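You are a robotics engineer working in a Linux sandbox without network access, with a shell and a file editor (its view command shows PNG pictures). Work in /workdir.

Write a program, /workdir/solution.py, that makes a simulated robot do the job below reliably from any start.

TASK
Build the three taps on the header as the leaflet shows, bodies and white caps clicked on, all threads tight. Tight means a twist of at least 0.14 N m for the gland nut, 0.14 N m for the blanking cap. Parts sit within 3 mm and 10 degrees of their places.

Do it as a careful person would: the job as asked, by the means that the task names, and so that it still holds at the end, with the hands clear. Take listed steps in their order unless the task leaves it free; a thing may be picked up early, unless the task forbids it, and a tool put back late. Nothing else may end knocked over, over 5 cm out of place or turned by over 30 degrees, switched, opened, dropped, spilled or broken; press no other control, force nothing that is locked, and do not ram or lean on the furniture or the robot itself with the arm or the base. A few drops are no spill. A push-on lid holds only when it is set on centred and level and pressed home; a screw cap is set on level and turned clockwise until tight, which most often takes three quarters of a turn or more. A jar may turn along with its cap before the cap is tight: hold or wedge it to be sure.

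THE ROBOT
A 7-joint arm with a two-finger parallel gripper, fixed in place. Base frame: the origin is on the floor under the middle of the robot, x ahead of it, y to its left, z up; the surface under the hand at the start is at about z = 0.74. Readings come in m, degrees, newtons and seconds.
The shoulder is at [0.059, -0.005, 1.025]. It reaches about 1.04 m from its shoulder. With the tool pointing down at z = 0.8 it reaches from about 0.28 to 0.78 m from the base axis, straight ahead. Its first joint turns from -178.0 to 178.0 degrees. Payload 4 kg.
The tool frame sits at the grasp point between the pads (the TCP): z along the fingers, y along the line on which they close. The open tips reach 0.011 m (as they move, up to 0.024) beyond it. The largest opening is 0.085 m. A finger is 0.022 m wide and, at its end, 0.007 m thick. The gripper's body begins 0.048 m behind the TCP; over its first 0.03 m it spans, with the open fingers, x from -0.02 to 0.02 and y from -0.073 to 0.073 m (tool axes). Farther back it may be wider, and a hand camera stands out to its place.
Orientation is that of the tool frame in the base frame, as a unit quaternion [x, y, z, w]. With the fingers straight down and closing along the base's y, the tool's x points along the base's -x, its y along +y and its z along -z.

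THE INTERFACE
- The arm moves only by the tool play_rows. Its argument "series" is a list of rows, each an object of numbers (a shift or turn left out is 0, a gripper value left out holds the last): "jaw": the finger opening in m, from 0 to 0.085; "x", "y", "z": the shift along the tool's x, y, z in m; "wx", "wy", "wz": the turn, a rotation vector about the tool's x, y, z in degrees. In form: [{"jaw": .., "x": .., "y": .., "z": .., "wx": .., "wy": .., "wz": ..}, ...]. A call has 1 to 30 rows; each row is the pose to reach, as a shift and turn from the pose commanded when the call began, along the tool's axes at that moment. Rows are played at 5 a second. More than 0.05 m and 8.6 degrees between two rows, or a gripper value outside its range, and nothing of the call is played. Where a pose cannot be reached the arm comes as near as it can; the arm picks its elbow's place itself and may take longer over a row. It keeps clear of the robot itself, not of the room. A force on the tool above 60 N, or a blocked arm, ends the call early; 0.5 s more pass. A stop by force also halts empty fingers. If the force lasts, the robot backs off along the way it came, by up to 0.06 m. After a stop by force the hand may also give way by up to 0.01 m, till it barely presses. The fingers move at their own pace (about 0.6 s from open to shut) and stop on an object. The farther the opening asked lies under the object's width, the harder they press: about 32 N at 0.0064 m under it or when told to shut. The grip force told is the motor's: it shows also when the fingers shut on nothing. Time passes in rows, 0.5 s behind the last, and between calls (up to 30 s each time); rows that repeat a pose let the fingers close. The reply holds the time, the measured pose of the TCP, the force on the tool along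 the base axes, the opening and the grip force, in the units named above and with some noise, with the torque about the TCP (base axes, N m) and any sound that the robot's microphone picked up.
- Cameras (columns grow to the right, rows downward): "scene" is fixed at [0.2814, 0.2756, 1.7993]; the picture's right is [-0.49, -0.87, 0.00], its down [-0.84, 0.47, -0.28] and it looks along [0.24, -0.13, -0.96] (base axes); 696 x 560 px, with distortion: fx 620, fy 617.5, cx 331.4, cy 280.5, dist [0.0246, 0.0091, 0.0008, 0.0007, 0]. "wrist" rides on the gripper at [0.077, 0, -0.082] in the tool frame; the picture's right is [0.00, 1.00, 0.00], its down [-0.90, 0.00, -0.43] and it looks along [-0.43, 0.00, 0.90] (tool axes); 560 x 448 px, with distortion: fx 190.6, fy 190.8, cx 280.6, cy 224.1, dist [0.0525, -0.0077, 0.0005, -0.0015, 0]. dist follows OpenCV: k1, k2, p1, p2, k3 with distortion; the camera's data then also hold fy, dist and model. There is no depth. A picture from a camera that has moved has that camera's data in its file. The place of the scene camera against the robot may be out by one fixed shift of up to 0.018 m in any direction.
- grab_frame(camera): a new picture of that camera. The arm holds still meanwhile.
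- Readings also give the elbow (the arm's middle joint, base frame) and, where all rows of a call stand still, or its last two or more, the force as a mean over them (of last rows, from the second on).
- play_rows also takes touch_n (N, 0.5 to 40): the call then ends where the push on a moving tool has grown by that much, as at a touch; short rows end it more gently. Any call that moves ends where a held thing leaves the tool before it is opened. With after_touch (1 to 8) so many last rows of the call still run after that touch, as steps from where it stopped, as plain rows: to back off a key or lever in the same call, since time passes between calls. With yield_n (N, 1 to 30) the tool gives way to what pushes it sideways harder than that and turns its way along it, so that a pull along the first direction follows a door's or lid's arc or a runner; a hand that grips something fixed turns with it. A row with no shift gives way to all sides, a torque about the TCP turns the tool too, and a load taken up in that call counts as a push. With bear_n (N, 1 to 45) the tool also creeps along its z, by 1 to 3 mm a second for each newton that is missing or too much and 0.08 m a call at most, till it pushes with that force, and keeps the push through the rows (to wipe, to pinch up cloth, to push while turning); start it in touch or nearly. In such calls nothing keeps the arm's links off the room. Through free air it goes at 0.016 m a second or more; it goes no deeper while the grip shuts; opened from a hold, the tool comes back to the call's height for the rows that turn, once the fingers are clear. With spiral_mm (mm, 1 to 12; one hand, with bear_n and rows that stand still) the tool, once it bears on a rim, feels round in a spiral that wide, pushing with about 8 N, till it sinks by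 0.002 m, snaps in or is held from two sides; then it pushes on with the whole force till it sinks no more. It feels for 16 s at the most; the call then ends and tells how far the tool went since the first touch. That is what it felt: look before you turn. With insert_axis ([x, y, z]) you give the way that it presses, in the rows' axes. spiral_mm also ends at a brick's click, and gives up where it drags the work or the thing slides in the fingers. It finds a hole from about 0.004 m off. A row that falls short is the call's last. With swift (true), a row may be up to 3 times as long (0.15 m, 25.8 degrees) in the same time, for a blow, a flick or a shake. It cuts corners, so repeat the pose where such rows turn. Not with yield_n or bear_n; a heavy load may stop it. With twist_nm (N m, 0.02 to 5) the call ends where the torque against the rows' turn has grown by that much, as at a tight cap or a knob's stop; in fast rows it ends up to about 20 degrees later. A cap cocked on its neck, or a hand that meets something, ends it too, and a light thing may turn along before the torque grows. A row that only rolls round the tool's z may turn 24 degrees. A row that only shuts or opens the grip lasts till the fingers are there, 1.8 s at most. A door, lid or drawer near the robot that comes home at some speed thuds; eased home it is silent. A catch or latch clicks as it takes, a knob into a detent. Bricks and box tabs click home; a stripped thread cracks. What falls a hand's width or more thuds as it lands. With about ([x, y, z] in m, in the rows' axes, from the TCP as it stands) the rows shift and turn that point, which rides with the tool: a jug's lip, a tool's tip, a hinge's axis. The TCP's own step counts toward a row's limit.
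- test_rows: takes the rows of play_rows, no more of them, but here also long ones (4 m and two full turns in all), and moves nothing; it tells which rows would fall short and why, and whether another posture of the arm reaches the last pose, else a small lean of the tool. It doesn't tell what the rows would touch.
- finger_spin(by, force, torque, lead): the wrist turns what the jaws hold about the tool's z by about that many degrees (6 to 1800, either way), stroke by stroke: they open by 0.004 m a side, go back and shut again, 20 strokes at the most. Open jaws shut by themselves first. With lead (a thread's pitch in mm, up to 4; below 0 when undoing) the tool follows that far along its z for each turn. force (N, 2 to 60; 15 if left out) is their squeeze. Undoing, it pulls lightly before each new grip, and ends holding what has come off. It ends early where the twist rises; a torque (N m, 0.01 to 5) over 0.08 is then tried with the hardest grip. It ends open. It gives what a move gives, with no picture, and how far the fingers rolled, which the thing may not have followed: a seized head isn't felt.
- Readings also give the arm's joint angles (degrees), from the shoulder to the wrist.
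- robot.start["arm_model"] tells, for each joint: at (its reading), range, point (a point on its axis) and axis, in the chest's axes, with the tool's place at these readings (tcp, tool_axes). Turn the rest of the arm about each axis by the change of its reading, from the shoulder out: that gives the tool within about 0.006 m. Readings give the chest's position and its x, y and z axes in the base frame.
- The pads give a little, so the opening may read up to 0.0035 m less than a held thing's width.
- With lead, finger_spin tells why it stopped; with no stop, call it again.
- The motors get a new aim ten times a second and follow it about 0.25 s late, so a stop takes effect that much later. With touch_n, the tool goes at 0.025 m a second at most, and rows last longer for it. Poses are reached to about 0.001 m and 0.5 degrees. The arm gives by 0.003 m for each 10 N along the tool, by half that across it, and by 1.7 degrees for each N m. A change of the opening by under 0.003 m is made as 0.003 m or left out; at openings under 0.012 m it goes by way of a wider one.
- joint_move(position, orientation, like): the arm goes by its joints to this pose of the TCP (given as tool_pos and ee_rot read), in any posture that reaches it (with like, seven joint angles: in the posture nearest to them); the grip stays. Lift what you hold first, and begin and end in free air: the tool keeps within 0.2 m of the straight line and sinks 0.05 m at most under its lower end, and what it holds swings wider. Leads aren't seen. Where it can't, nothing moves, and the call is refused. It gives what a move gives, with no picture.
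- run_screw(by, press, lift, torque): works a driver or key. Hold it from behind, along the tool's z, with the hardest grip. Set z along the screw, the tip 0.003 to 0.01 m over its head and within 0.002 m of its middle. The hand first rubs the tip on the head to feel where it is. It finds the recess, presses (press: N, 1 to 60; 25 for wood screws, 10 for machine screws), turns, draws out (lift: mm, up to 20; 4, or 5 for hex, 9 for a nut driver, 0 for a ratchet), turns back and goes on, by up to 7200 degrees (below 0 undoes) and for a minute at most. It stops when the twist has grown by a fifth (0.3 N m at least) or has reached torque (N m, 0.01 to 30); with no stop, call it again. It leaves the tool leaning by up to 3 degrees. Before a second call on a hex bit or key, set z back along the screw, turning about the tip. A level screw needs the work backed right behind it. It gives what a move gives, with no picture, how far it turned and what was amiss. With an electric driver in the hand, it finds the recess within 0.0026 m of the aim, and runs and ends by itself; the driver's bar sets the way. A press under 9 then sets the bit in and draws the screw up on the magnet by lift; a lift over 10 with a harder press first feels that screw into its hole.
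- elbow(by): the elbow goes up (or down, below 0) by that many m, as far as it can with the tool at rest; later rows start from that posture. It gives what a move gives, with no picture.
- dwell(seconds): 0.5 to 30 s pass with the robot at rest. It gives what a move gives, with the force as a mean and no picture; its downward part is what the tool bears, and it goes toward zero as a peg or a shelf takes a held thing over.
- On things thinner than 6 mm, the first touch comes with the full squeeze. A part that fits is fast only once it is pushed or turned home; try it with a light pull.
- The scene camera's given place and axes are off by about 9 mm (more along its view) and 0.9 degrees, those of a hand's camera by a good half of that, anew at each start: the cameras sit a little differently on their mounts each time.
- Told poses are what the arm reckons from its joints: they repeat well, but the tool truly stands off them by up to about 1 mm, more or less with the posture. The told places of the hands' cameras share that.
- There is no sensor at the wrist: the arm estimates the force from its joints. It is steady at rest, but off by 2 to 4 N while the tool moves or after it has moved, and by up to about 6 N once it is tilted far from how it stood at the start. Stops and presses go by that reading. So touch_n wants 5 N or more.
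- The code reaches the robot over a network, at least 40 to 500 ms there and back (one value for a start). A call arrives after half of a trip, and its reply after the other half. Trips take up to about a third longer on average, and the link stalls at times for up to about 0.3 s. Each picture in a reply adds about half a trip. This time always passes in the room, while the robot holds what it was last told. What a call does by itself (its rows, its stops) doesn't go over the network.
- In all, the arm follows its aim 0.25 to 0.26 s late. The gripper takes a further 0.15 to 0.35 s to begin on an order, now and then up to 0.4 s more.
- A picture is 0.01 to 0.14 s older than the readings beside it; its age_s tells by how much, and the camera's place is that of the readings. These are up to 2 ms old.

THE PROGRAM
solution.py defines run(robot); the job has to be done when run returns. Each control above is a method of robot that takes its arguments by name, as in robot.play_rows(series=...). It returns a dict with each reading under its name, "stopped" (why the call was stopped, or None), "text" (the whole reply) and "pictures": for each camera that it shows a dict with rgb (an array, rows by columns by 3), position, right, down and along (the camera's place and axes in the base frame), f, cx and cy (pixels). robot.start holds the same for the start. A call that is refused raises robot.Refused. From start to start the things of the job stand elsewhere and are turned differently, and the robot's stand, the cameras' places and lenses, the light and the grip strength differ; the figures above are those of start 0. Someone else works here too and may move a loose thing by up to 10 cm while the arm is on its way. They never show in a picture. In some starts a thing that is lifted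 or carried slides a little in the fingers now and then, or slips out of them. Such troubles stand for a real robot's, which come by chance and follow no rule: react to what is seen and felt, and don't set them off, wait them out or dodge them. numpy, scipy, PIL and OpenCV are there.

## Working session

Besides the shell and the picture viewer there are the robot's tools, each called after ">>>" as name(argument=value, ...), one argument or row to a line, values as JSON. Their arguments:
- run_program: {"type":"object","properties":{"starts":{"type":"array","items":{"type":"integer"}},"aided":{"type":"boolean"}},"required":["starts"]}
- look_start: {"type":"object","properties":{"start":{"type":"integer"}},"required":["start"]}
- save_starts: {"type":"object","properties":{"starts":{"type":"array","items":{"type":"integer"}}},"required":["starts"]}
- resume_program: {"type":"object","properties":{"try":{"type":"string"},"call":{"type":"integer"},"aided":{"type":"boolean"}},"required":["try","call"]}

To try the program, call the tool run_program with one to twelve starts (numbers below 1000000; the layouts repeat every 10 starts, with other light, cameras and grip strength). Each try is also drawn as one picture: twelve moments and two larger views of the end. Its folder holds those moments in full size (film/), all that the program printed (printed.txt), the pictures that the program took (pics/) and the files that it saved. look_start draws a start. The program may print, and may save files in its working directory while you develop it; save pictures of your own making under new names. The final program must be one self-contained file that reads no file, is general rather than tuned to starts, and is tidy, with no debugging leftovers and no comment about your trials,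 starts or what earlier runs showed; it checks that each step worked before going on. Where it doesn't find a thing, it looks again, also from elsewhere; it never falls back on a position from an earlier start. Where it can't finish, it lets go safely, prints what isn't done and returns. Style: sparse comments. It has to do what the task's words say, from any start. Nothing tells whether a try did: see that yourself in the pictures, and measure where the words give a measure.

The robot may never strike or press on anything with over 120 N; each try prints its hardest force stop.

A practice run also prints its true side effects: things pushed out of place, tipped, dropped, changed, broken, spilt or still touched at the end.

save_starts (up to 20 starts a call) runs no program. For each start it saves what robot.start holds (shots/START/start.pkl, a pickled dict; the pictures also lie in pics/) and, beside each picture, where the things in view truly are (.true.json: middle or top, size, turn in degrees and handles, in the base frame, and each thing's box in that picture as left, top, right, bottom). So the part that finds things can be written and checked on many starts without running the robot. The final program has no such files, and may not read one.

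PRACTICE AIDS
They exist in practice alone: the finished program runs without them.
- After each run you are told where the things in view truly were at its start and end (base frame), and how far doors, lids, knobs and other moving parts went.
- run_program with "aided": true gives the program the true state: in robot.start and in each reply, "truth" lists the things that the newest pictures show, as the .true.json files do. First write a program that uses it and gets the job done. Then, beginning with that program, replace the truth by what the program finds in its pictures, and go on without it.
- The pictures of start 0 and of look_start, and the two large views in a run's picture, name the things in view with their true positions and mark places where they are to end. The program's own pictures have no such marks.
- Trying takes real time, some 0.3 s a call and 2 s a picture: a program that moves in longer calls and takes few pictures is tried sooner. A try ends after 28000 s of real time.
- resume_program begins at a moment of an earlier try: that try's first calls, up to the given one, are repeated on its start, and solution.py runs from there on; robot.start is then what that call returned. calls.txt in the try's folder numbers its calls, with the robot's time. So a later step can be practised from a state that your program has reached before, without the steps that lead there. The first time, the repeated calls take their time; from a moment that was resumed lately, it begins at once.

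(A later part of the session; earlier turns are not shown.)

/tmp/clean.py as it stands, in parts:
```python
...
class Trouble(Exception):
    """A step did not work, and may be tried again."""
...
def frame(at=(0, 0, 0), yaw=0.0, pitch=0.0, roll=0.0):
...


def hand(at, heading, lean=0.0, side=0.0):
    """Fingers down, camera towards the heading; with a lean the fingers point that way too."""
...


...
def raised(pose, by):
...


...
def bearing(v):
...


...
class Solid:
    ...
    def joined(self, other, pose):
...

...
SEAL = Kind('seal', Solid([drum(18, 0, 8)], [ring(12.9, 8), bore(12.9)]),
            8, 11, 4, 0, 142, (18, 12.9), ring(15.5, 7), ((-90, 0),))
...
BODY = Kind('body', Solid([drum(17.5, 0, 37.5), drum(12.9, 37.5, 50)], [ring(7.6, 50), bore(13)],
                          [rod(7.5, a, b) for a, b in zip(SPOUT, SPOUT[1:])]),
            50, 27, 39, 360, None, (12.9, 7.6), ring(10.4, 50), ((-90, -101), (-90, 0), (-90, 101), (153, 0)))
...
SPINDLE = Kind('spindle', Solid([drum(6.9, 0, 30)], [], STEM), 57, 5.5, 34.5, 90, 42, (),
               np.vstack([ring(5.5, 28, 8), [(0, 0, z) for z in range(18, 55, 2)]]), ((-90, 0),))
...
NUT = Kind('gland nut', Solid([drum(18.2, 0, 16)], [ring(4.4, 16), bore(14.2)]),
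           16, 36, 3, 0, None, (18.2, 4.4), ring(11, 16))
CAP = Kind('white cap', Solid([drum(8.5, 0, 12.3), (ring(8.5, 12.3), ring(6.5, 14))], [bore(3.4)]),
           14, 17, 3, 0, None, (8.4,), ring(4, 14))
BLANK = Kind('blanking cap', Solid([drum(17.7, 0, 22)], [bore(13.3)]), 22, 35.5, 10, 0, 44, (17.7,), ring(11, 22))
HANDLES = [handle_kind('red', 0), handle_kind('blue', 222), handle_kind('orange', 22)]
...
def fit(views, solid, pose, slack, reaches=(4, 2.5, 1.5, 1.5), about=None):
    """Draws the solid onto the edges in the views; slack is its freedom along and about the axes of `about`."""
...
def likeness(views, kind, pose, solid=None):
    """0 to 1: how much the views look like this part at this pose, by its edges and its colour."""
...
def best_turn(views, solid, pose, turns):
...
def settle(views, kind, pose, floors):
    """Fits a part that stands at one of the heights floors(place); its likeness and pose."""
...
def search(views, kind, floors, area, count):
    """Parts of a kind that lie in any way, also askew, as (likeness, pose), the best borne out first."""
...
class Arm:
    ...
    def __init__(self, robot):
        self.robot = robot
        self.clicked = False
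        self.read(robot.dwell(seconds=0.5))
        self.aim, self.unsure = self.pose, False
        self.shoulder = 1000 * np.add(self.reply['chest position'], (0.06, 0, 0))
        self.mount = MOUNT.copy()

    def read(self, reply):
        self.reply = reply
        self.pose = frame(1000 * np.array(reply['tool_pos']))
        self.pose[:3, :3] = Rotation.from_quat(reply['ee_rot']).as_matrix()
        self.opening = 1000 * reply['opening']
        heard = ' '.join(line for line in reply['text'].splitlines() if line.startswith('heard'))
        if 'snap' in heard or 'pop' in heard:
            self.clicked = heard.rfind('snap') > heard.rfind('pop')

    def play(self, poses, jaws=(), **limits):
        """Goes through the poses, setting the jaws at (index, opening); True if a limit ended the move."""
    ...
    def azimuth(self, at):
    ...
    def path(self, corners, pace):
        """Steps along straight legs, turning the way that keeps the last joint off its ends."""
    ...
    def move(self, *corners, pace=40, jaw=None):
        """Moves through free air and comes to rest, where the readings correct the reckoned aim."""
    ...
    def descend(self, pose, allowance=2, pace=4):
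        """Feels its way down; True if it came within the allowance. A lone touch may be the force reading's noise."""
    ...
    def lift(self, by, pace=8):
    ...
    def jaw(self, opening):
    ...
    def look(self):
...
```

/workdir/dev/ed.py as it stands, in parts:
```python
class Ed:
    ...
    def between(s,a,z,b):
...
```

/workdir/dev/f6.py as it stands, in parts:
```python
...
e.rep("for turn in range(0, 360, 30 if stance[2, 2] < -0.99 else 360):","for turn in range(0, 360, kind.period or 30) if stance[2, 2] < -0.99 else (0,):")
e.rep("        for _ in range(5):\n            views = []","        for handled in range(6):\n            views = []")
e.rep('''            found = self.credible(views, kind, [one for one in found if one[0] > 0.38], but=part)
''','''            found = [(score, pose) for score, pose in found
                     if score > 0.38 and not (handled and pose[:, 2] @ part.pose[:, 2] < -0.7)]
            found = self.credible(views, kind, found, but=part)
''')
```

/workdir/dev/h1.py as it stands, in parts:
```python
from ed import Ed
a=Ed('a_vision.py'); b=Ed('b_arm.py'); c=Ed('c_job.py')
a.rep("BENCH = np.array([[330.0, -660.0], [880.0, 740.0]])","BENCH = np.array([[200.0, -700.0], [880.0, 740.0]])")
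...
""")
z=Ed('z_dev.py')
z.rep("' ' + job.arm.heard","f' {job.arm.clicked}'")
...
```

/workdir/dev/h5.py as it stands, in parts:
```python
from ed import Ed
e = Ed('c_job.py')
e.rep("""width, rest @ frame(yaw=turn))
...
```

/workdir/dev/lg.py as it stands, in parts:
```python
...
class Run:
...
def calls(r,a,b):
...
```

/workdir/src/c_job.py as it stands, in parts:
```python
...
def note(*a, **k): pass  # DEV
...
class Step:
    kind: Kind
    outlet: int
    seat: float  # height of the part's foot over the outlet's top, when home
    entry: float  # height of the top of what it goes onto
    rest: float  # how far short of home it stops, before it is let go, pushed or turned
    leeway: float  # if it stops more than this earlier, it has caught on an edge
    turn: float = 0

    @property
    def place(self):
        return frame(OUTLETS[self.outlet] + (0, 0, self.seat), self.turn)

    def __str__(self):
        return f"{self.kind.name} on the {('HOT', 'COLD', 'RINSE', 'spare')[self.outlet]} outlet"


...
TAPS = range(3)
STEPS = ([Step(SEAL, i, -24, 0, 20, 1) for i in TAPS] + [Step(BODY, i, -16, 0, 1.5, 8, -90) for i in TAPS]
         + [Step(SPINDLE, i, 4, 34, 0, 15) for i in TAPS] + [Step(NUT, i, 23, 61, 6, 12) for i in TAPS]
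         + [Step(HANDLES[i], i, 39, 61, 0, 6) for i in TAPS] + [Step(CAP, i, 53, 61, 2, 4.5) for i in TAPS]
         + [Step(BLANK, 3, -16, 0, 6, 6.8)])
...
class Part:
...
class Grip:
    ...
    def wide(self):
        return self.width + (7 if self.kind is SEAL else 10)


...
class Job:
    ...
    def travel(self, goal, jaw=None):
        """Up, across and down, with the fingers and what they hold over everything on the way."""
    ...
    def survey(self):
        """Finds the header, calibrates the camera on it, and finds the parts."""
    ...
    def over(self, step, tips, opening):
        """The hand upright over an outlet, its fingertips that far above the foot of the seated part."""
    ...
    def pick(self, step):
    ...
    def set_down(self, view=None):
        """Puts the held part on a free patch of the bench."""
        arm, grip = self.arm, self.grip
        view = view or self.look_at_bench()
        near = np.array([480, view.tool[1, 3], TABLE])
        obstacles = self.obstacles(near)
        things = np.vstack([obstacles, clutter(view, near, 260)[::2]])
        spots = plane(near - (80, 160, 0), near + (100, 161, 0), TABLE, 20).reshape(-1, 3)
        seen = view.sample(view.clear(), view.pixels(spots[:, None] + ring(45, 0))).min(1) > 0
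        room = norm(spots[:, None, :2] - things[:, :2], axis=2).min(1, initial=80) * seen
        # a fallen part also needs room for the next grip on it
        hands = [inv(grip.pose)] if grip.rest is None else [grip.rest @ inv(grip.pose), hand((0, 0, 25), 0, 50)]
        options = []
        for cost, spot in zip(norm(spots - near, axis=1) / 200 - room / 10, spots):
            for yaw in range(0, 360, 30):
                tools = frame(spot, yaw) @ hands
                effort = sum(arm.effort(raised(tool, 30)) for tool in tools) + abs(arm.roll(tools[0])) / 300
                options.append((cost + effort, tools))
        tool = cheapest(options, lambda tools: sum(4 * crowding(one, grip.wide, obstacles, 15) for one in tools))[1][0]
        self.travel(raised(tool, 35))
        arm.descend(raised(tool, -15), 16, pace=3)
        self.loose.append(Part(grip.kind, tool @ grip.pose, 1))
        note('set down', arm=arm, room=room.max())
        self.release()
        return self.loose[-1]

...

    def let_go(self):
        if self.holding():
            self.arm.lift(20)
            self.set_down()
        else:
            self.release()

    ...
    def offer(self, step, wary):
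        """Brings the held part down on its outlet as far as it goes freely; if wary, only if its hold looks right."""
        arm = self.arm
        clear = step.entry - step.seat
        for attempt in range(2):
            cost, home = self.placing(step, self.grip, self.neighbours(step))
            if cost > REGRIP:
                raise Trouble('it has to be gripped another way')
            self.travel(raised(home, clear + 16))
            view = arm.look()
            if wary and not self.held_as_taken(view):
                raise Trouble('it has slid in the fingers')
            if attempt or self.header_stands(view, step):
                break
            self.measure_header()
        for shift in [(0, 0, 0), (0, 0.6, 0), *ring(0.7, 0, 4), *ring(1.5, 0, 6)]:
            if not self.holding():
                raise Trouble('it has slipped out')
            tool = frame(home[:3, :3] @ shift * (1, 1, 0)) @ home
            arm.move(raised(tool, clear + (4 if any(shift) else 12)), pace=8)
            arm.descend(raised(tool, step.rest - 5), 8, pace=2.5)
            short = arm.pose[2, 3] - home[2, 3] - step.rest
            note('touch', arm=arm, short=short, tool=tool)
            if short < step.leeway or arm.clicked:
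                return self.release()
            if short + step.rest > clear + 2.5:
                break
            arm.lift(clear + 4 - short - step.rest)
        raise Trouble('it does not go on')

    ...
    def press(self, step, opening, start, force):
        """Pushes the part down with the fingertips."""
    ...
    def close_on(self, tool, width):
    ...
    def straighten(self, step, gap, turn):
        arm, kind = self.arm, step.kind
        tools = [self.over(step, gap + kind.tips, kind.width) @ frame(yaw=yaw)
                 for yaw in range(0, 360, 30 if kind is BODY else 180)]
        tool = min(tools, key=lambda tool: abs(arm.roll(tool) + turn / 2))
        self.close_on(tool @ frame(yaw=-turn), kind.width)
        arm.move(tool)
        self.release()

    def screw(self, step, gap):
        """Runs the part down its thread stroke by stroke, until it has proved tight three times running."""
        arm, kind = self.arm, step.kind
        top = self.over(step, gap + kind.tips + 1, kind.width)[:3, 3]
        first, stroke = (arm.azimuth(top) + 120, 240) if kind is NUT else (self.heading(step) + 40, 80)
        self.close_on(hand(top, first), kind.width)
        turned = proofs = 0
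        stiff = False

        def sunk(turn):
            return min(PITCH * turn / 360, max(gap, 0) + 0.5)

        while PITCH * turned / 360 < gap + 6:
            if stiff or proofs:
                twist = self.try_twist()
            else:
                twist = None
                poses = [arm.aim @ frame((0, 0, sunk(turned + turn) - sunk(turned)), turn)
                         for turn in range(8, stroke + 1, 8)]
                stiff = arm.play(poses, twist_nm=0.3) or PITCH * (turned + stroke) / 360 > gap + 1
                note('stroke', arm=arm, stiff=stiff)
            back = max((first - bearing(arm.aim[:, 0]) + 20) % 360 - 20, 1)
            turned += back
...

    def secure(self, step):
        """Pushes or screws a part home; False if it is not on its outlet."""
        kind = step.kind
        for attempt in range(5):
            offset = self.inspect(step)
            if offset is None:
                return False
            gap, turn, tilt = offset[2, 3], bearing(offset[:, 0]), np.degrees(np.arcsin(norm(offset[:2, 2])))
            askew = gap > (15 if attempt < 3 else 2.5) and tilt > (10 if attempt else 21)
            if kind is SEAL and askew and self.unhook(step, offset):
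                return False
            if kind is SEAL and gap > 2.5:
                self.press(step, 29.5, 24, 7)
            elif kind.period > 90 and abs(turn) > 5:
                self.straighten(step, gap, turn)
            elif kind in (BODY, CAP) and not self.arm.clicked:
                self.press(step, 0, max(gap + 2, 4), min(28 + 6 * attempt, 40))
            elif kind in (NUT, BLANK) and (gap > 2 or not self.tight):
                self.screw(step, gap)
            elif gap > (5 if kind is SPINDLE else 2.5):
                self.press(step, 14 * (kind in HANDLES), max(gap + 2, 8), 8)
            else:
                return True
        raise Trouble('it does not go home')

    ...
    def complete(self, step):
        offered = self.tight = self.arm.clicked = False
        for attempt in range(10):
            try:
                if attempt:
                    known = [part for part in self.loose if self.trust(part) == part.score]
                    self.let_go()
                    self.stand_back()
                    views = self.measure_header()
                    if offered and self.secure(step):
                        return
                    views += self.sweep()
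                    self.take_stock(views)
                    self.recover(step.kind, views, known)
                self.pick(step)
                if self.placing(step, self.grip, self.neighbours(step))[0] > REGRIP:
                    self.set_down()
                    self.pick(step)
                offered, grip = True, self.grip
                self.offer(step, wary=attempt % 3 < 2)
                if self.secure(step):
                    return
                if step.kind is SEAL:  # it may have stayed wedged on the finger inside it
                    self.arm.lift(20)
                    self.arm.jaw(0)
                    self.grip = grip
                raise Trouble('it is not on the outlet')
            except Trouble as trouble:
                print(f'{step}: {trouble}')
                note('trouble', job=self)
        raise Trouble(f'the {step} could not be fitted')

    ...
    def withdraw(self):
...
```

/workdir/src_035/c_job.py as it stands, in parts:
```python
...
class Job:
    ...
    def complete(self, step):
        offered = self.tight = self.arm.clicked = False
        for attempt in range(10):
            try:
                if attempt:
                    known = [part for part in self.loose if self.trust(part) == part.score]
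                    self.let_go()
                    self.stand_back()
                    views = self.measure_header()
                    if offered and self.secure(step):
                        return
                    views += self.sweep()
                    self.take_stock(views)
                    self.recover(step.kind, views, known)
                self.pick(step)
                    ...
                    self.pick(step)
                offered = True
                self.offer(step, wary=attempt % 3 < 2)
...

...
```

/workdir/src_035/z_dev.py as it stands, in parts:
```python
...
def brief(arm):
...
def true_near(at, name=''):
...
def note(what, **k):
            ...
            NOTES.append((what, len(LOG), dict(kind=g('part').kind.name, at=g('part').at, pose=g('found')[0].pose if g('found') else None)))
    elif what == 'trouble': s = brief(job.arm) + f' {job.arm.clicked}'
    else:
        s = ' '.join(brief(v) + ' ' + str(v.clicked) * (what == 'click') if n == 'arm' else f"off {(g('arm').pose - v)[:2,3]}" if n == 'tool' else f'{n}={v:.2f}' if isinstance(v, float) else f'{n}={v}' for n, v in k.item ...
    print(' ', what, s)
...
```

```bash
cd /workdir/dev; cat > q3.py <<'EOF'
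from lg import *
import re
r=Run(38,200); calls(r,399,411)
r=Run(38,206); calls(r,len(r.log)-8,len(r.log))
mx=[]
for f in glob.glob('/workdir/runs/0[23]*/printed.txt'):
    for l in open(f):
        if l.startswith('  twists'): mx.append(max(eval(l.split('=')[1])))
        if l.startswith('  stroke'): mx.append(float(re.search(r'Mz=(\S+)',l)[1]))
print(len(mx),np.histogram(mx,np.arange(0.4,1.6,0.1))[0])
EOF
python q3.py; grep -l 'heard: pop' ../runs/*/printed.txt
```

```text
399 play_rows 30 {'twist_nm': 0.3} [500.6 161.7 859.7] psi -99 op 35.9 23.5 [-1.1, -3.0, 0.7] 0.13 
400 play_rows 16 {} [500.7 162.3 860.4] psi 141 op 36.6 25.7 [0.2, -1.1, -0.4] -0.13 
401 play_rows 30 {'twist_nm': 0.3} [500.7 162.3 860.3] psi 132 op 36.6 25.4 [-0.6, -0.6, 0.0] -0.02 stopped in row 3: the torque grew by the
402 play_rows 6 {} [500.  162.8 859.9] psi 141 op 36.3 24.6 [-0.6, -1.4, 2.4] 0.03 
403 play_rows 3 {} [500.  162.8 859.8] psi 137 op 36.3 24.2 [-0.6, 0.0, 0.8] 0.16 
404 play_rows 3 {} [500.  162.8 859.8] psi 133 op 36.3 24.3 [-1.3, -1.7, 1.7] 0.3 
405 play_rows 3 {} [500.  162.9 859.7] psi 129 op 36.3 25.1 [-0.8, -1.1, 1.0] 0.5 
406 play_rows 2 {} [500.1 162.9 859.8] psi 128 op 45.5 0.1 [-0.5, -0.6, 0.9] 0.27 
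407 play_rows 6 {} [500.  162.9 860.2] psi 141 op 35.5 23.6 [0.0, -3.1, -0.6] 0.09 
408 play_rows 30 {'twist_nm': 0.3} [499.9 163.1 860.2] psi 131 op 35.2 23.3 [-1.6, -1.8, -1.2] 0.08 stopped in row 3: the torque grew by the
409 play_rows 6 {} [500.2 161.6 859.4] psi 141 op 36.3 26.1 [-2.0, -0.7, 0.7] 0.05 
410 play_rows 3 {} [500.2 162.  859.3] psi 136 op 36.3 26.0 [-1.5, -0.9, -0.3] -0.02 
411 play_rows 3 {} [500.3 161.9 859.3] psi 132 op 36.3 25.6 [0.1, -3.1, -1.7] 0.04 
608 play_rows 6 {} [627.9  19.7 910. ] psi -5 op 44.4 0.2 [-0.9, -0.6, 0.2] 0.0 
609 grab_frame
610 play_rows 6 {} [703.2  14.6 910. ] psi -5 op 44.4 0.1 [0.0, -0.7, -0.4] 0.0 
611 grab_frame
612 play_rows 3 {} [703.2  14.1 898.3] psi -5 op 16.8 4.7 [-0.1, 0.7, 0.6] -0.09 
613 play_rows 13 {'touch_n': 8} [704.2  13.8 895.9] psi -5 op 16.8 7.7 [-0.2, 0.3, -0.1] -0.05 stopped in row 8: the force on the tool 
614 play_rows 4 {} [703.2  14.3 906.9] psi -5 op 13.6 0.0 [0.8, -0.8, 0.1] -0.02 stopped in row 4: the held thing left th
615 play_rows 10 {} [ 480.1    0.4 1039.9] psi -0 op 13.6 0.1 [0.6, -1.8, 0.6] -0.05 
616 joint_move 0 {} [ 480.2    0.3 1039.6] psi 0 op 13.6 0.0 [-1.2, -1.8, 0.0] -0.01 
2470 [ 62 237 154 115  67  25  11   2   1   0   0   0]
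../runs/031_start58/printed.txt
../runs/035_start70/printed.txt
../runs/038_start200/printed.txt
```

```bash
cd /workdir/dev; grep -B4 -A2 'heard: pop' ../runs/031_start58/printed.txt | cut -c1-150; cat > x7.py <<'EOF'
def _run(robot):
    job = Job(robot); arm = job.arm
    job.survey()
    step = STEPS[0]
    job.pick(step)
    grip = job.grip
    tool = raised(arm.aim, -20)
    def stuck():
        arm.move(raised(tool, 14)); v = arm.look()
        a, b = (likeness([v], SEAL, fit([v], SEAL.solid, p, (1.5, 1.5, 1, 1, 1, .01))) for p in (v.tool @ frame((0, -3.5 * np.sign(-grip.pose[1, 3]), 0)) @ grip.pose, tool @ grip.pose))
        return a > b, v, a, b
    arm.move(raised(tool, 1)); arm.jaw(18)
    for rep in range(5):
        for cmd in (4, 6.5, 8, 9, 10):
            for k in range(6):
                s, v, a, b = stuck()
                if not s: break
                arm.descend(raised(tool, -10), 1, pace=2); arm.move(arm.aim @ frame((0, 8 * np.sign(grip.pose[1, 3]), 0)), pace=3); arm.move(raised(tool, arm.aim[2, 3] - tool[2, 3]), pace=3)
                print('   freeing', k)
            pose = settle([v], SEAL, tool @ grip.pose, job.floors)[1]
            tool = frame((pose - tool @ grip.pose)[:3, 3] * (1, 1, 0)) @ tool
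            arm.move(raised(tool, 8)); arm.move(tool, pace=4); arm.jaw(cmd)
            op, gf = arm.opening, arm.reply['grasp_force']
            arm.lift(12); arm.play([arm.aim] * 25); arm.move(raised(tool, 1.5), pace=6); arm.jaw(18)
            s, v, a, b = stuck()
            print('TEST', cmd, f'{op:.1f}', gf, s, f'{a:.2f} {b:.2f}', true_near(tool[:3, 3], 'seal'))
EOF
../src/build ../dev/x7.py
```

```text
  stock #639 bla0.75(613,396) whi0.66(728,42) whi0.54(421,231)
  suspects #639 2 0.54 [420.6 230.6 746.8] t0 | 0.30 [820.8 326.8 758.6] t65 | 0.35 [528.1 136.4 757.4] t5
  examined #649  0.67 [420.6 230.2 746.8] t1 TRUE[421. 230. 747.] y84.0 t0
  examined #659   
    # 660 ['heard: pop']
  examined #669   
  sight #671 0.65[420.4 230.4 739.8] 0.65[420.4 230.4 739.8] 0.65[420.4 230.4 739.8] 0.33[422.2 203.2 739.8]
```

>>> run_program(
  starts=[89,72,91],
  aided=true,
)

```text
start 89: the program ran to its end; ended at 327 s after 193 calls; force stops 0; side effects: header seal1 is still touched; picture: runs/039_start89/film.png
truly, at the start (base frame, m): tap header middle [0.575, -0.03, 0.775], turned -90.0 degrees; outlet seal middle [0.521, 0.34, 0.748], turned -92.0 degrees; tap spindle middle [0.52, -0.23, 0.772], turned -90.0 degrees; red wing handle middle [0.79, -0.272, 0.751], turned 140.0 degrees; outlet seal middle [0.519, 0.26, 0.748], turned -92.0 degrees; tap spindle middle [0.52, -0.31, 0.772], turned -90.0 degrees; blue wing handle middle [0.711, -0.32, 0.751], turned 176.0 degrees; outlet seal middle [0.516, 0.18, 0.748], turned -92.0 degrees; tap spindle middle [0.52, -0.39, 0.772], turned -90.0 degrees; orange wing handle middle [0.574, -0.311, 0.751], turned 37.0 degrees; tap body middle [0.654, 0.378, 0.769], turned 6.0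 degrees; gland nut middle [0.698, -0.129, 0.748], turned 6.0 degrees; handle cap middle [0.751, -0.124, 0.747], turned -176.0 degrees; tap body middle [0.751, 0.217, 0.769], turned 130.0 degrees; gland nut middle [0.786, -0.363, 0.752], turned -166.0 degrees; handle cap middle [0.785, -0.12, 0.747], turned -176.0 degrees
truly, at the end (base frame, m): tap header middle [0.575, -0.03, 0.775], turned -90.0 degrees; outlet seal middle [0.521, 0.34, 0.748], turned -92.0 degrees; tap spindle middle [0.52, -0.23, 0.772], turned -90.0 degrees; red wing handle middle [0.79, -0.272, 0.751], turned 140.0 degrees; outlet seal middle [0.524, 0.271, 0.748], turned -69.0 degrees; tap spindle middle [0.52, -0.31, 0.772], turned -90.0 degrees; blue wing handle middle [0.711, -0.32, 0.751], turned 176.0 degrees; outlet seal middle [0.516, 0.18, 0.748], turned -92.0 degrees; tap spindle middle [0.52, -0.39, 0.772], turned -90.0 degrees; orange wing handle middle [0.574, -0.311, 0.751], turned 37.0 degrees; tap body middle [0.655, 0.378, 0.769], turned 6.0 degrees; gland nut middle [0.698, -0.129, 0.748], turned 6.0 degrees; handle cap middle [0.751, -0.124, 0.747], turned -176.0 degrees; tap body middle [0.751, 0.217, 0.769], turned 130.0 degrees; gland nut middle [0.786, -0.363, 0.752], turned -166.0 degrees; handle cap middle [0.785, -0.12, 0.747], turned -176.0 degrees

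start 72: the program ran to its end; ended at 655 s after 399 calls; force stops 0; side effects: none; picture: runs/039_start72/film.png
truly, at the start (base frame, m): tap header middle [0.575, -0.03, 0.775], turned -90.0 degrees; outlet seal middle [0.517, 0.331, 0.748], turned -89.0 degrees; tap spindle middle [0.52, -0.23, 0.772], turned -90.0 degrees; red wing handle middle [0.776, -0.135, 0.747], turned -153.0 degrees; outlet seal middle [0.519, 0.251, 0.748], turned -89.0 degrees; tap spindle middle [0.52, -0.31, 0.772], turned -90.0 degrees; blue wing handle middle [0.721, -0.271, 0.751], turned 19.0 degrees; outlet seal middle [0.521, 0.171, 0.748], turned -89.0 degrees; tap spindle middle [0.52, -0.39, 0.772], turned -90.0 degrees; orange wing handle middle [0.791, -0.223, 0.751], turned 12.0 degrees; tap body middle [0.684, 0.37, 0.769], turned 42.0 degrees; gland nut middle [0.699, -0.383, 0.752], turned 76.0 degrees; handle cap middle [0.785, -0.291, 0.751], turned -139.0 degrees; tap body middle [0.604, 0.261, 0.769], turned 21.0 degrees; gland nut middle [0.65, -0.317, 0.752], turned -173.0 degrees; handle cap middle [0.695, -0.141, 0.747], turned 158.0 degrees
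truly, at the end (base frame, m): tap header middle [0.575, -0.03, 0.775], turned -90.0 degrees; outlet seal middle [0.517, 0.331, 0.748], turned -89.0 degrees; tap spindle middle [0.52, -0.23, 0.772], turned -90.0 degrees; red wing handle middle [0.776, -0.135, 0.747], turned -153.0 degrees; outlet seal middle [0.529, 0.279, 0.748], turned -68.0 degrees; tap spindle middle [0.52, -0.31, 0.772], turned -90.0 degrees; blue wing handle middle [0.721, -0.271, 0.751], turned 19.0 degrees; outlet seal middle [0.521, 0.171, 0.748], turned -89.0 degrees; tap spindle middle [0.52, -0.39, 0.772], turned -90.0 degrees; orange wing handle middle [0.791, -0.223, 0.751], turned 12.0 degrees; tap body middle [0.685, 0.37, 0.769], turned 42.0 degrees; gland nut middle [0.699, -0.383, 0.752], turned 76.0 degrees; handle cap middle [0.785, -0.291, 0.751], turned -139.0 degrees; tap body middle [0.604, 0.261, 0.769], turned 21.0 degrees; gland nut middle [0.65, -0.317, 0.752], turned -173.0 degrees; handle cap middle [0.695, -0.141, 0.747], turned 158.0 degrees

start 91: the program ran to its end; ended at 629 s after 370 calls; force stops 0; side effects: none; picture: runs/039_start91/film.png
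truly, at the start (base frame, m): tap header middle [0.575, 0.17, 0.775], turned -90.0 degrees; outlet seal middle [0.525, 0.532, 0.748], turned -90.0 degrees; tap spindle middle [0.52, -0.03, 0.772], turned -90.0 degrees; red wing handle middle [0.701, 0.056, 0.747], turned 64.0 degrees; outlet seal middle [0.525, 0.452, 0.748], turned -90.0 degrees; tap spindle middle [0.52, -0.11, 0.772], turned -90.0 degrees; blue wing handle middle [0.757, -0.122, 0.751], turned 173.0 degrees; outlet seal middle [0.525, 0.372, 0.748], turned -90.0 degrees; tap spindle middle [0.52, -0.19, 0.772], turned -90.0 degrees; orange wing handle middle [0.639, -0.106, 0.751], turned 142.0 degrees; tap body middle [0.557, 0.603, 0.769], turned -129.0 degrees; gland nut middle [0.617, -0.2, 0.752], turned 177.0 degrees; handle cap middle [0.769, 0.015, 0.747], turned 23.0 degrees; tap body middle [0.722, 0.564, 0.769], turned -7.0 degrees; gland nut middle [0.694, -0.181, 0.752], turned -142.0 degrees; handle cap middle [0.77, -0.074, 0.751], turned 62.0 degrees
truly, at the end (base frame, m): tap header middle [0.575, 0.17, 0.775], turned -90.0 degrees; outlet seal middle [0.522, 0.545, 0.748], turned -73.0 degrees; tap spindle middle [0.52, -0.03, 0.772], turned -90.0 degrees; red wing handle middle [0.701, 0.056, 0.747], turned 64.0 degrees; outlet seal middle [0.525, 0.452, 0.748], turned -90.0 degrees; tap spindle middle [0.52, -0.11, 0.772], turned -90.0 degrees; blue wing handle middle [0.757, -0.122, 0.751], turned 173.0 degrees; outlet seal middle [0.525, 0.372, 0.748], turned -90.0 degrees; tap spindle middle [0.52, -0.19, 0.772], turned -90.0 degrees; orange wing handle middle [0.639, -0.106, 0.751], turned 142.0 degrees; tap body middle [0.557, 0.604, 0.769], turned -129.0 degrees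; gland nut middle [0.617, -0.2, 0.752], turned 177.0 degrees; handle cap middle [0.769, 0.015, 0.747], turned 23.0 degrees; tap body middle [0.722, 0.565, 0.769], turned -7.0 degrees; gland nut middle [0.694, -0.181, 0.752], turned -142.0 degrees; handle cap middle [0.77, -0.074, 0.751], turned 62.0 degrees
```

```bash
cd /workdir/runs; for d in 039_*; do echo $d; grep 'TEST\|freeing\|Error\|Trouble\|STOP' $d/printed.txt | cut -c1-90; done
```

```text
039_start72
   freeing 0
TEST 4 10.9 20.3 True 0.63 0.08 TRUE[523. 255. 763.] y-87.0 t1
   freeing 0
TEST 6.5 10.9 17.8 True 0.64 0.05 TRUE[525. 257. 763.] y-88.0 t2
   freeing 0
TEST 8 10.9 17.2 True 0.66 0.06 TRUE[526. 259. 762.] y-89.0 t0
   freeing 0
TEST 9 10.9 7.9 True 0.62 0.06 TRUE[528. 261. 763.] y-88.0 t5
   freeing 0
TEST 10 10.9 5.3 True 0.67 0.06 TRUE[528. 262. 763.] y-84.0 t1
   freeing 0
TEST 4 10.6 20.0 False 0.05 0.69 TRUE[526. 263. 748.] y-74.0 t0
TEST 6.5 9.6 19.7 False 0.04 0.69 TRUE[525. 263. 748.] y-69.0 t0
TEST 8 8.9 2.6 False 0.05 0.69 TRUE[525. 263. 748.] y-67.0 t0
TEST 9 9.6 0.1 False 0.05 0.71 TRUE[524. 263. 748.] y-67.0 t0
TEST 10 9.6 0.0 False 0.05 0.70 TRUE[523. 264. 748.] y-67.0 t0
TEST 4 9.2 24.1 False 0.05 0.69 TRUE[523. 264. 748.] y-71.0 t0
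TEST 6.5 9.2 19.2 False 0.05 0.70 TRUE[522. 264. 748.] y-67.0 t0
TEST 8 9.2 5.0 True 0.65 0.06 TRUE[525. 267. 763.] y-68.0 t4
   freeing 0
   freeing 1
TEST 9 9.6 4.4 False 0.04 0.69 TRUE[524. 267. 748.] y-69.0 t0
TEST 10 10.6 0.1 False 0.04 0.70 TRUE[524. 268. 748.] y-69.0 t0
TEST 4 8.9 25.1 True 0.63 0.04 TRUE[527. 270. 763.] y-68.0 t0
   freeing 0
TEST 6.5 9.2 23.0 False 0.05 0.71 TRUE[526. 271. 748.] y-71.0 t0
TEST 8 9.2 18.0 False 0.05 0.72 TRUE[525. 271. 748.] y-66.0 t0
TEST 9 9.6 0.0 False 0.05 0.71 TRUE[524. 271. 748.] y-67.0 t0
TEST 10 9.2 0.0 True 0.64 0.06 TRUE[528. 274. 762.] y-68.0 t0
   freeing 0
TEST 4 9.2 22.0 False 0.06 0.71 TRUE[526. 273. 748.] y-65.0 t0
TEST 6.5 9.2 21.8 True 0.68 0.06 TRUE[529. 276. 763.] y-68.0 t3
   freeing 0
TEST 8 8.9 5.4 True 0.64 0.05 TRUE[532. 280. 763.] y-68.0 t3
   freeing 0
TEST 9 9.2 3.0 False 0.06 0.71 TRUE[529. 278. 748.] y-68.0 t0
TEST 10 10.6 0.0 False 0.04 0.68 TRUE[529. 279. 748.] y-68.0 t0
039_start89
   freeing 0
TEST 4 10.8 30.2 True 0.64 0.08 TRUE[523. 264. 763.] y-87.0 t3
   freeing 0
TEST 6.5 10.8 21.1 True 0.62 0.07 TRUE[524. 266. 763.] y-92.0 t3
   freeing 0
TEST 8 10.8 20.3 True 0.62 0.08 TRUE[524. 268. 763.] y-83.0 t3
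   freeing 0
TEST 9 10.8 8.8 True 0.63 0.08 TRUE[527. 271. 764.] y-82.0 t4
   freeing 0
TEST 10 10.8 0.4 True 0.66 0.08 TRUE[528. 272. 763.] y-79.0 t2
   freeing 0
TEST 4 10.0 24.7 False 0.03 0.70 TRUE[527. 271. 748.] y-71.0 t0
TEST 6.5 9.2 22.7 False 0.03 0.71 TRUE[526. 271. 748.] y-66.0 t0
TEST 8 9.6 7.2 False 0.02 0.73 TRUE[524. 271. 748.] y-68.0 t0
TEST 9 9.2 1.6 False 0.04 0.71 TRUE[524. 271. 748.] y-71.0 t0
    raise Trouble('the arm fell short of its aim')
<run_path>.Trouble: the arm fell short of its aim
039_start91
   freeing 0
TEST 4 10.3 28.1 False 0.02 0.62 TRUE[525. 534. 748.] y-79.0 t0
TEST 6.5 9.2 25.8 False 0.01 0.63 TRUE[525. 534. 748.] y-73.0 t0
TEST 8 9.2 8.0 False 0.03 0.66 TRUE[524. 533. 748.] y-75.0 t0
TEST 9 10.0 0.1 False 0.03 0.65 TRUE[524. 533. 748.] y-74.0 t0
TEST 10 10.0 0.1 False 0.04 0.65 TRUE[523. 532. 748.] y-76.0 t0
TEST 4 8.9 31.8 True 0.63 0.07 TRUE[525. 536. 762.] y-74.0 t1
   freeing 0
TEST 6.5 9.2 11.3 True 0.60 0.06 TRUE[525. 538. 762.] y-74.0 t1
   freeing 0
TEST 8 9.2 6.4 True 0.63 0.07 TRUE[526. 542. 763.] y-74.0 t0
   freeing 0
TEST 9 9.6 0.0 False 0.02 0.65 TRUE[525. 541. 748.] y-75.0 t0
TEST 10 9.6 0.0 False 0.02 0.66 TRUE[524. 541. 748.] y-73.0 t0
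TEST 4 8.9 31.5 True 0.60 0.07 TRUE[527. 545. 762.] y-74.0 t1
   freeing 0
TEST 6.5 9.2 28.9 False 0.02 0.63 TRUE[525. 544. 748.] y-77.0 t0
TEST 8 9.2 24.1 False 0.03 0.63 TRUE[525. 543. 748.] y-73.0 t0
TEST 9 9.2 0.6 False 0.03 0.64 TRUE[524. 542. 748.] y-75.0 t0
TEST 10 10.0 0.1 False 0.04 0.64 TRUE[524. 542. 748.] y-74.0 t0
TEST 4 8.9 25.8 True 0.61 0.04 TRUE[525. 546. 763.] y-74.0 t0
   freeing 0
   freeing 1
TEST 6.5 9.2 10.7 False 0.02 0.62 TRUE[524. 545. 748.] y-78.0 t0
TEST 8 9.6 8.0 False 0.02 0.63 TRUE[524. 545. 748.] y-75.0 t0
TEST 9 9.2 2.2 True 0.62 0.06 TRUE[525. 549. 762.] y-74.0 t2
   freeing 0
TEST 10 10.0 0.0 False 0.03 0.68 TRUE[524. 547. 748.] y-72.0 t0
TEST 4 9.2 31.4 False 0.02 0.62 TRUE[524. 547. 748.] y-78.0 t0
TEST 6.5 9.2 26.9 False 0.02 0.62 TRUE[523. 546. 748.] y-72.0 t0
TEST 8 9.2 25.9 False 0.02 0.64 TRUE[523. 546. 748.] y-77.0 t0
TEST 9 9.2 2.9 False 0.02 0.60 TRUE[523. 545. 748.] y-74.0 t0
TEST 10 10.0 0.1 False 0.02 0.63 TRUE[522. 545. 748.] y-73.0 t0
```

```bash
cd /workdir/dev && cat > h6.py <<'EOF'
from ed import Ed
e = Ed('b_arm.py')
e.rep("        self.clicked = False\n", "        self.catch = None  # what a catch was last heard to do\n")
e.rep("self.clicked = heard.rfind('snap') > heard.rfind('pop')", "self.catch = max('snap', 'pop', key=heard.rfind)")
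e = Ed('z_dev.py')
e.rep("job.arm.clicked", "job.arm.catch"); e.rep("v.clicked", "v.catch")
e = Ed('c_job.py')
e.rep("""                if step.kind is SEAL:  # it may have stayed wedged on the finger inside it
                    self.arm.lift(20)
                    self.arm.jaw(0)
                    self.grip = grip
""", "")
e.rep("offered, grip = True, self.grip", "offered = True")
e.rep("""        offered = self.tight = self.arm.clicked = False
""", """        offered, self.tight, self.arm.catch = False, False, None
""")
e.rep("""            if short < step.leeway or arm.clicked:
                return self.release()
""", """            if short < step.leeway or arm.catch == 'snap':
                if self.release():
                    return
                raise Trouble('it stays on the finger')
""")
e.between("""        arm.descend(raised(tool, -15), 16, pace=3)""", """    def let_go""", '''        for _ in range(5):
            arm.descend(raised(tool, -15), 16, pace=3)
            note('set down', arm=arm, room=room.max())
            if self.release(wipe=grip.by_wall):
                self.loose.append(Part(grip.kind, tool @ grip.pose, 1))
                return self.loose[-1]
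        raise Trouble('it stays on the finger')

    def release(self, wipe=False):
        """Opens the fingers and lifts them clear; False if a seal has stayed wedged on the one inside it."""
        arm, grip = self.arm, self.grip
        arm.jaw(grip.wide if grip else min(arm.opening + 10, 85))
        self.grip = None
        if wipe:
            arm.descend(raised(arm.aim, -10), pace=2)
            arm.play(arm.path([arm.aim @ frame((0, 7 * np.sign(grip.pose[1, 3]), 0))], 3))
        if grip and grip.rest is not None:
            arm.move(arm.aim @ frame((0, 0, -40)), pace=5)
        arm.lift(32)
        if grip and grip.by_wall:
            arm.jaw(0)
            self.grip = grip if arm.opening > 4 else None
        return self.grip is None

''')
e.rep("""        return self.width + (7 if self.kind is SEAL else 10)
""", """        return self.width + (7 if self.by_wall else 10)
""")
e.rep("""    @property
    def wide(self):""", """    @property
    def by_wall(self):
        return self.kind is SEAL and self.rest is None

    @property
    def wide(self):""")
e.rep("kind in (BODY, CAP) and not self.arm.clicked:", "kind in (BODY, CAP) and self.arm.catch != 'snap':")
e.rep("30 if kind is BODY else 180", "180 if kind in HANDLES else 30")
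e.rep("""            elif kind in (NUT, BLANK) and""", """            elif kind is NUT and self.arm.catch == 'pop':
                self.reseat(step, gap)
            elif kind in (NUT, BLANK) and""")
e.rep("""            if stiff or proofs:
""", """            if kind is NUT and arm.catch == 'pop':
                raise Trouble('the body has come off its catch')
            if stiff or proofs:
""")
e.rep("""    def screw(self, step, gap):""", '''    def reseat(self, step, gap):
        """Turns a body that has come off its catch straight by its nut, or else clicks it back on."""
        self.travel(self.over(step, 32, 45) @ frame((-35, 0, 0)), jaw=45)
        home = self.header @ STEPS[len(TAPS) + step.outlet].place
        pose = best_turn([self.arm.look()], BODY.solid, raised(home, 1), range(-180, 180))
        turn = bearing((inv(home) @ pose)[:, 0])
        note('reseat', turn=turn)
        if abs(turn) > 5:
            self.straighten(step, gap, turn)
        else:
            self.press(step, 14, gap + 4, 36)

    def screw(self, step, gap):''')
e.rep('''    def secure(self, step):
        """Pushes''', '''    def secure(self, step, capped=False):
        """Pushes''')
e.rep("elif gap > (5 if kind is SPINDLE else 2.5):", "elif gap > (5 if kind is SPINDLE else 2.5) and not capped:")
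e.rep("""                if self.secure(step):
                    self.done.append(step)""", """                if self.secure(step, capped=True):
                    self.done.append(step)""")
EOF
python h6.py; cat > x8.py <<'EOF'
def _run(robot):
    job = Job(robot); arm = job.arm
    job.survey()
    def do(step):
        note('step', step=step, arm=arm)
        job.building = job.built.joined(step.kind.solid, step.place); job.complete(step); job.done.append(step); job.built = job.building
    for k in range(3):
        job.pick(STEPS[0]); job.set_down().score = 0.5
    for k in (0, 1, 2, 4, 7, 10): do(STEPS[k])
    step = STEPS[10]
    for turn in (0, 70, -130):
        tool = job.over(step, 4, 36); tool = hand(tool[:3, 3], arm.azimuth(tool[:3, 3]) + turn / 2)
        job.close_on(tool, 36)
        for k in range(10):
            with suppress(Trouble): arm.play([raised(arm.aim, 1)] * 2)
            print('pull', brief(arm))
            if arm.catch == 'pop': break
        with suppress(Trouble): arm.move(raised(tool, 2), raised(tool, 2) @ frame(yaw=turn))
        job.release()
        print('RESULT', job.secure(step), arm.catch, true_near(tool[:3, 3], 'body'))
    job.withdraw()
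EOF
../src/final /tmp/clean.py; ../src/build ../dev/x8.py
```

```text
unused run
1551 lines
```

>>> run_program(
  starts=[89,200,91],
  aided=true,
)

```text
start 89: the program ran to its end; ended at 626 s after 324 calls; force stops 0; side effects: none; picture: runs/040_start89/film.png
truly, at the start (base frame, m): tap header middle [0.575, -0.03, 0.775], turned -90.0 degrees; outlet seal middle [0.521, 0.34, 0.748], turned -92.0 degrees; tap spindle middle [0.52, -0.23, 0.772], turned -90.0 degrees; red wing handle middle [0.79, -0.272, 0.751], turned 140.0 degrees; outlet seal middle [0.519, 0.26, 0.748], turned -92.0 degrees; tap spindle middle [0.52, -0.31, 0.772], turned -90.0 degrees; blue wing handle middle [0.711, -0.32, 0.751], turned 176.0 degrees; outlet seal middle [0.516, 0.18, 0.748], turned -92.0 degrees; tap spindle middle [0.52, -0.39, 0.772], turned -90.0 degrees; orange wing handle middle [0.574, -0.311, 0.751], turned 37.0 degrees; tap body middle [0.654, 0.378, 0.769], turned 6.0 degrees; gland nut middle [0.698, -0.129, 0.748], turned 6.0 degrees; handle cap middle [0.751, -0.124, 0.747], turned -176.0 degrees; tap body middle [0.751, 0.217, 0.769], turned 130.0 degrees; gland nut middle [0.786, -0.363, 0.752], turned -166.0 degrees; handle cap middle [0.785, -0.12, 0.747], turned -176.0 degrees
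truly, at the end (base frame, m): tap header middle [0.575, -0.03, 0.775], turned -90.0 degrees; outlet seal middle [0.59, -0.074, 0.79], turned -104.0 degrees; tap spindle middle [0.52, -0.23, 0.772], turned -90.0 degrees; red wing handle middle [0.79, -0.272, 0.751], turned 140.0 degrees; outlet seal middle [0.591, 0.003, 0.79], turned -118.0 degrees; tap spindle middle [0.52, -0.31, 0.772], turned -90.0 degrees; outlet seal middle [0.59, 0.079, 0.79], turned -95.0 degrees; tap spindle middle [0.591, 0.002, 0.842], turned -88.0 degrees; orange wing handle middle [0.574, -0.311, 0.751], turned 37.0 degrees; tap body middle [0.57, 0.001, 0.819], turned -88.0 degrees; gland nut middle [0.698, -0.129, 0.748], turned 6.0 degrees; handle cap middle [0.751, -0.124, 0.747], turned -176.0 degrees; tap body middle [0.751, 0.217, 0.769], turned 130.0 degrees; gland nut middle [0.591, 0.002, 0.841], turned 120.0 degrees; handle cap middle [0.785, -0.12, 0.747], turned -176.0 degrees; tap body middle [0.747, 0.063, 0.765], turned 84.0 degrees

start 200: the program ran to its end; ended at 645 s after 342 calls; force stops 0; side effects: none; picture: runs/040_start200/film.png
truly, at the start (base frame, m): tap header middle [0.529, 0.141, 0.775], turned -11.0 degrees; outlet seal middle [0.525, 0.482, 0.748], turned -90.0 degrees; tap spindle middle [0.52, -0.08, 0.772], turned -90.0 degrees; red wing handle middle [0.787, -0.116, 0.751], turned 153.0 degrees; outlet seal middle [0.525, 0.402, 0.748], turned -90.0 degrees; tap spindle middle [0.52, -0.16, 0.772], turned -90.0 degrees; blue wing handle middle [0.646, -0.201, 0.751], turned 22.0 degrees; outlet seal middle [0.525, 0.322, 0.748], turned -90.0 degrees; tap spindle middle [0.52, -0.24, 0.772], turned -90.0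 degrees; orange wing handle middle [0.706, -0.082, 0.751], turned 165.0 degrees; tap body middle [0.746, 0.341, 0.769], turned 66.0 degrees; gland nut middle [0.796, 0.009, 0.748], turned -120.0 degrees; handle cap middle [0.65, -0.135, 0.751], turned -168.0 degrees; tap body middle [0.592, 0.551, 0.769], turned 89.0 degrees; gland nut middle [0.794, -0.186, 0.752], turned 148.0 degrees; handle cap middle [0.718, -0.036, 0.747], turned 170.0 degrees
truly, at the end (base frame, m): tap header middle [0.529, 0.141, 0.775], turned -11.0 degrees; outlet seal middle [0.426, 0.177, 0.79], turned -95.0 degrees; tap spindle middle [0.52, -0.08, 0.772], turned -90.0 degrees; red wing handle middle [0.787, -0.116, 0.751], turned 153.0 degrees; outlet seal middle [0.501, 0.162, 0.79], turned -114.0 degrees; tap spindle middle [0.501, 0.163, 0.842], turned -12.0 degrees; blue wing handle middle [0.646, -0.201, 0.751], turned 22.0 degrees; outlet seal middle [0.575, 0.148, 0.79], turned -142.0 degrees; tap spindle middle [0.52, -0.24, 0.772], turned -90.0 degrees; orange wing handle middle [0.706, -0.082, 0.751], turned 165.0 degrees; tap body middle [0.497, 0.142, 0.819], turned -12.0 degrees; gland nut middle [0.796, 0.009, 0.748], turned -120.0 degrees; handle cap middle [0.65, -0.135, 0.751], turned -168.0 degrees; tap body middle [0.592, 0.551, 0.769], turned 89.0 degrees; gland nut middle [0.501, 0.163, 0.841], turned 136.0 degrees; handle cap middle [0.718, -0.036, 0.747], turned 170.0 degrees

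start 91: the program ran to its end; ended at 754 s after 376 calls; force stops 0; side effects: none; picture: runs/040_start91/film.png
truly, at the start (base frame, m): tap header middle [0.575, 0.17, 0.775], turned -90.0 degrees; outlet seal middle [0.525, 0.532, 0.748], turned -90.0 degrees; tap spindle middle [0.52, -0.03, 0.772], turned -90.0 degrees; red wing handle middle [0.701, 0.056, 0.747], turned 64.0 degrees; outlet seal middle [0.525, 0.452, 0.748], turned -90.0 degrees; tap spindle middle [0.52, -0.11, 0.772], turned -90.0 degrees; blue wing handle middle [0.757, -0.122, 0.751], turned 173.0 degrees; outlet seal middle [0.525, 0.372, 0.748], turned -90.0 degrees; tap spindle middle [0.52, -0.19, 0.772], turned -90.0 degrees; orange wing handle middle [0.639, -0.106, 0.751], turned 142.0 degrees; tap body middle [0.557, 0.603, 0.769], turned -129.0 degrees; gland nut middle [0.617, -0.2, 0.752], turned 177.0 degrees; handle cap middle [0.769, 0.015, 0.747], turned 23.0 degrees; tap body middle [0.722, 0.564, 0.769], turned -7.0 degrees; gland nut middle [0.694, -0.181, 0.752], turned -142.0 degrees; handle cap middle [0.77, -0.074, 0.751], turned 62.0 degrees
truly, at the end (base frame, m): tap header middle [0.575, 0.17, 0.775], turned -90.0 degrees; outlet seal middle [0.591, 0.202, 0.79], turned -59.0 degrees; tap spindle middle [0.52, -0.03, 0.772], turned -90.0 degrees; red wing handle middle [0.701, 0.056, 0.747], turned 64.0 degrees; outlet seal middle [0.59, 0.278, 0.79], turned -135.0 degrees; tap spindle middle [0.591, 0.202, 0.842], turned -92.0 degrees; blue wing handle middle [0.757, -0.122, 0.751], turned 173.0 degrees; outlet seal middle [0.59, 0.126, 0.79], turned -149.0 degrees; tap spindle middle [0.52, -0.19, 0.772], turned -90.0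 degrees; orange wing handle middle [0.639, -0.106, 0.751], turned 142.0 degrees; tap body middle [0.557, 0.603, 0.769], turned -129.0 degrees; gland nut middle [0.42, 0.142, 0.748], turned -34.0 degrees; handle cap middle [0.769, 0.015, 0.747], turned 23.0 degrees; tap body middle [0.57, 0.203, 0.819], turned -92.0 degrees; gland nut middle [0.694, -0.181, 0.752], turned -142.0 degrees; handle cap middle [0.77, -0.074, 0.751], turned 62.0 degrees
```

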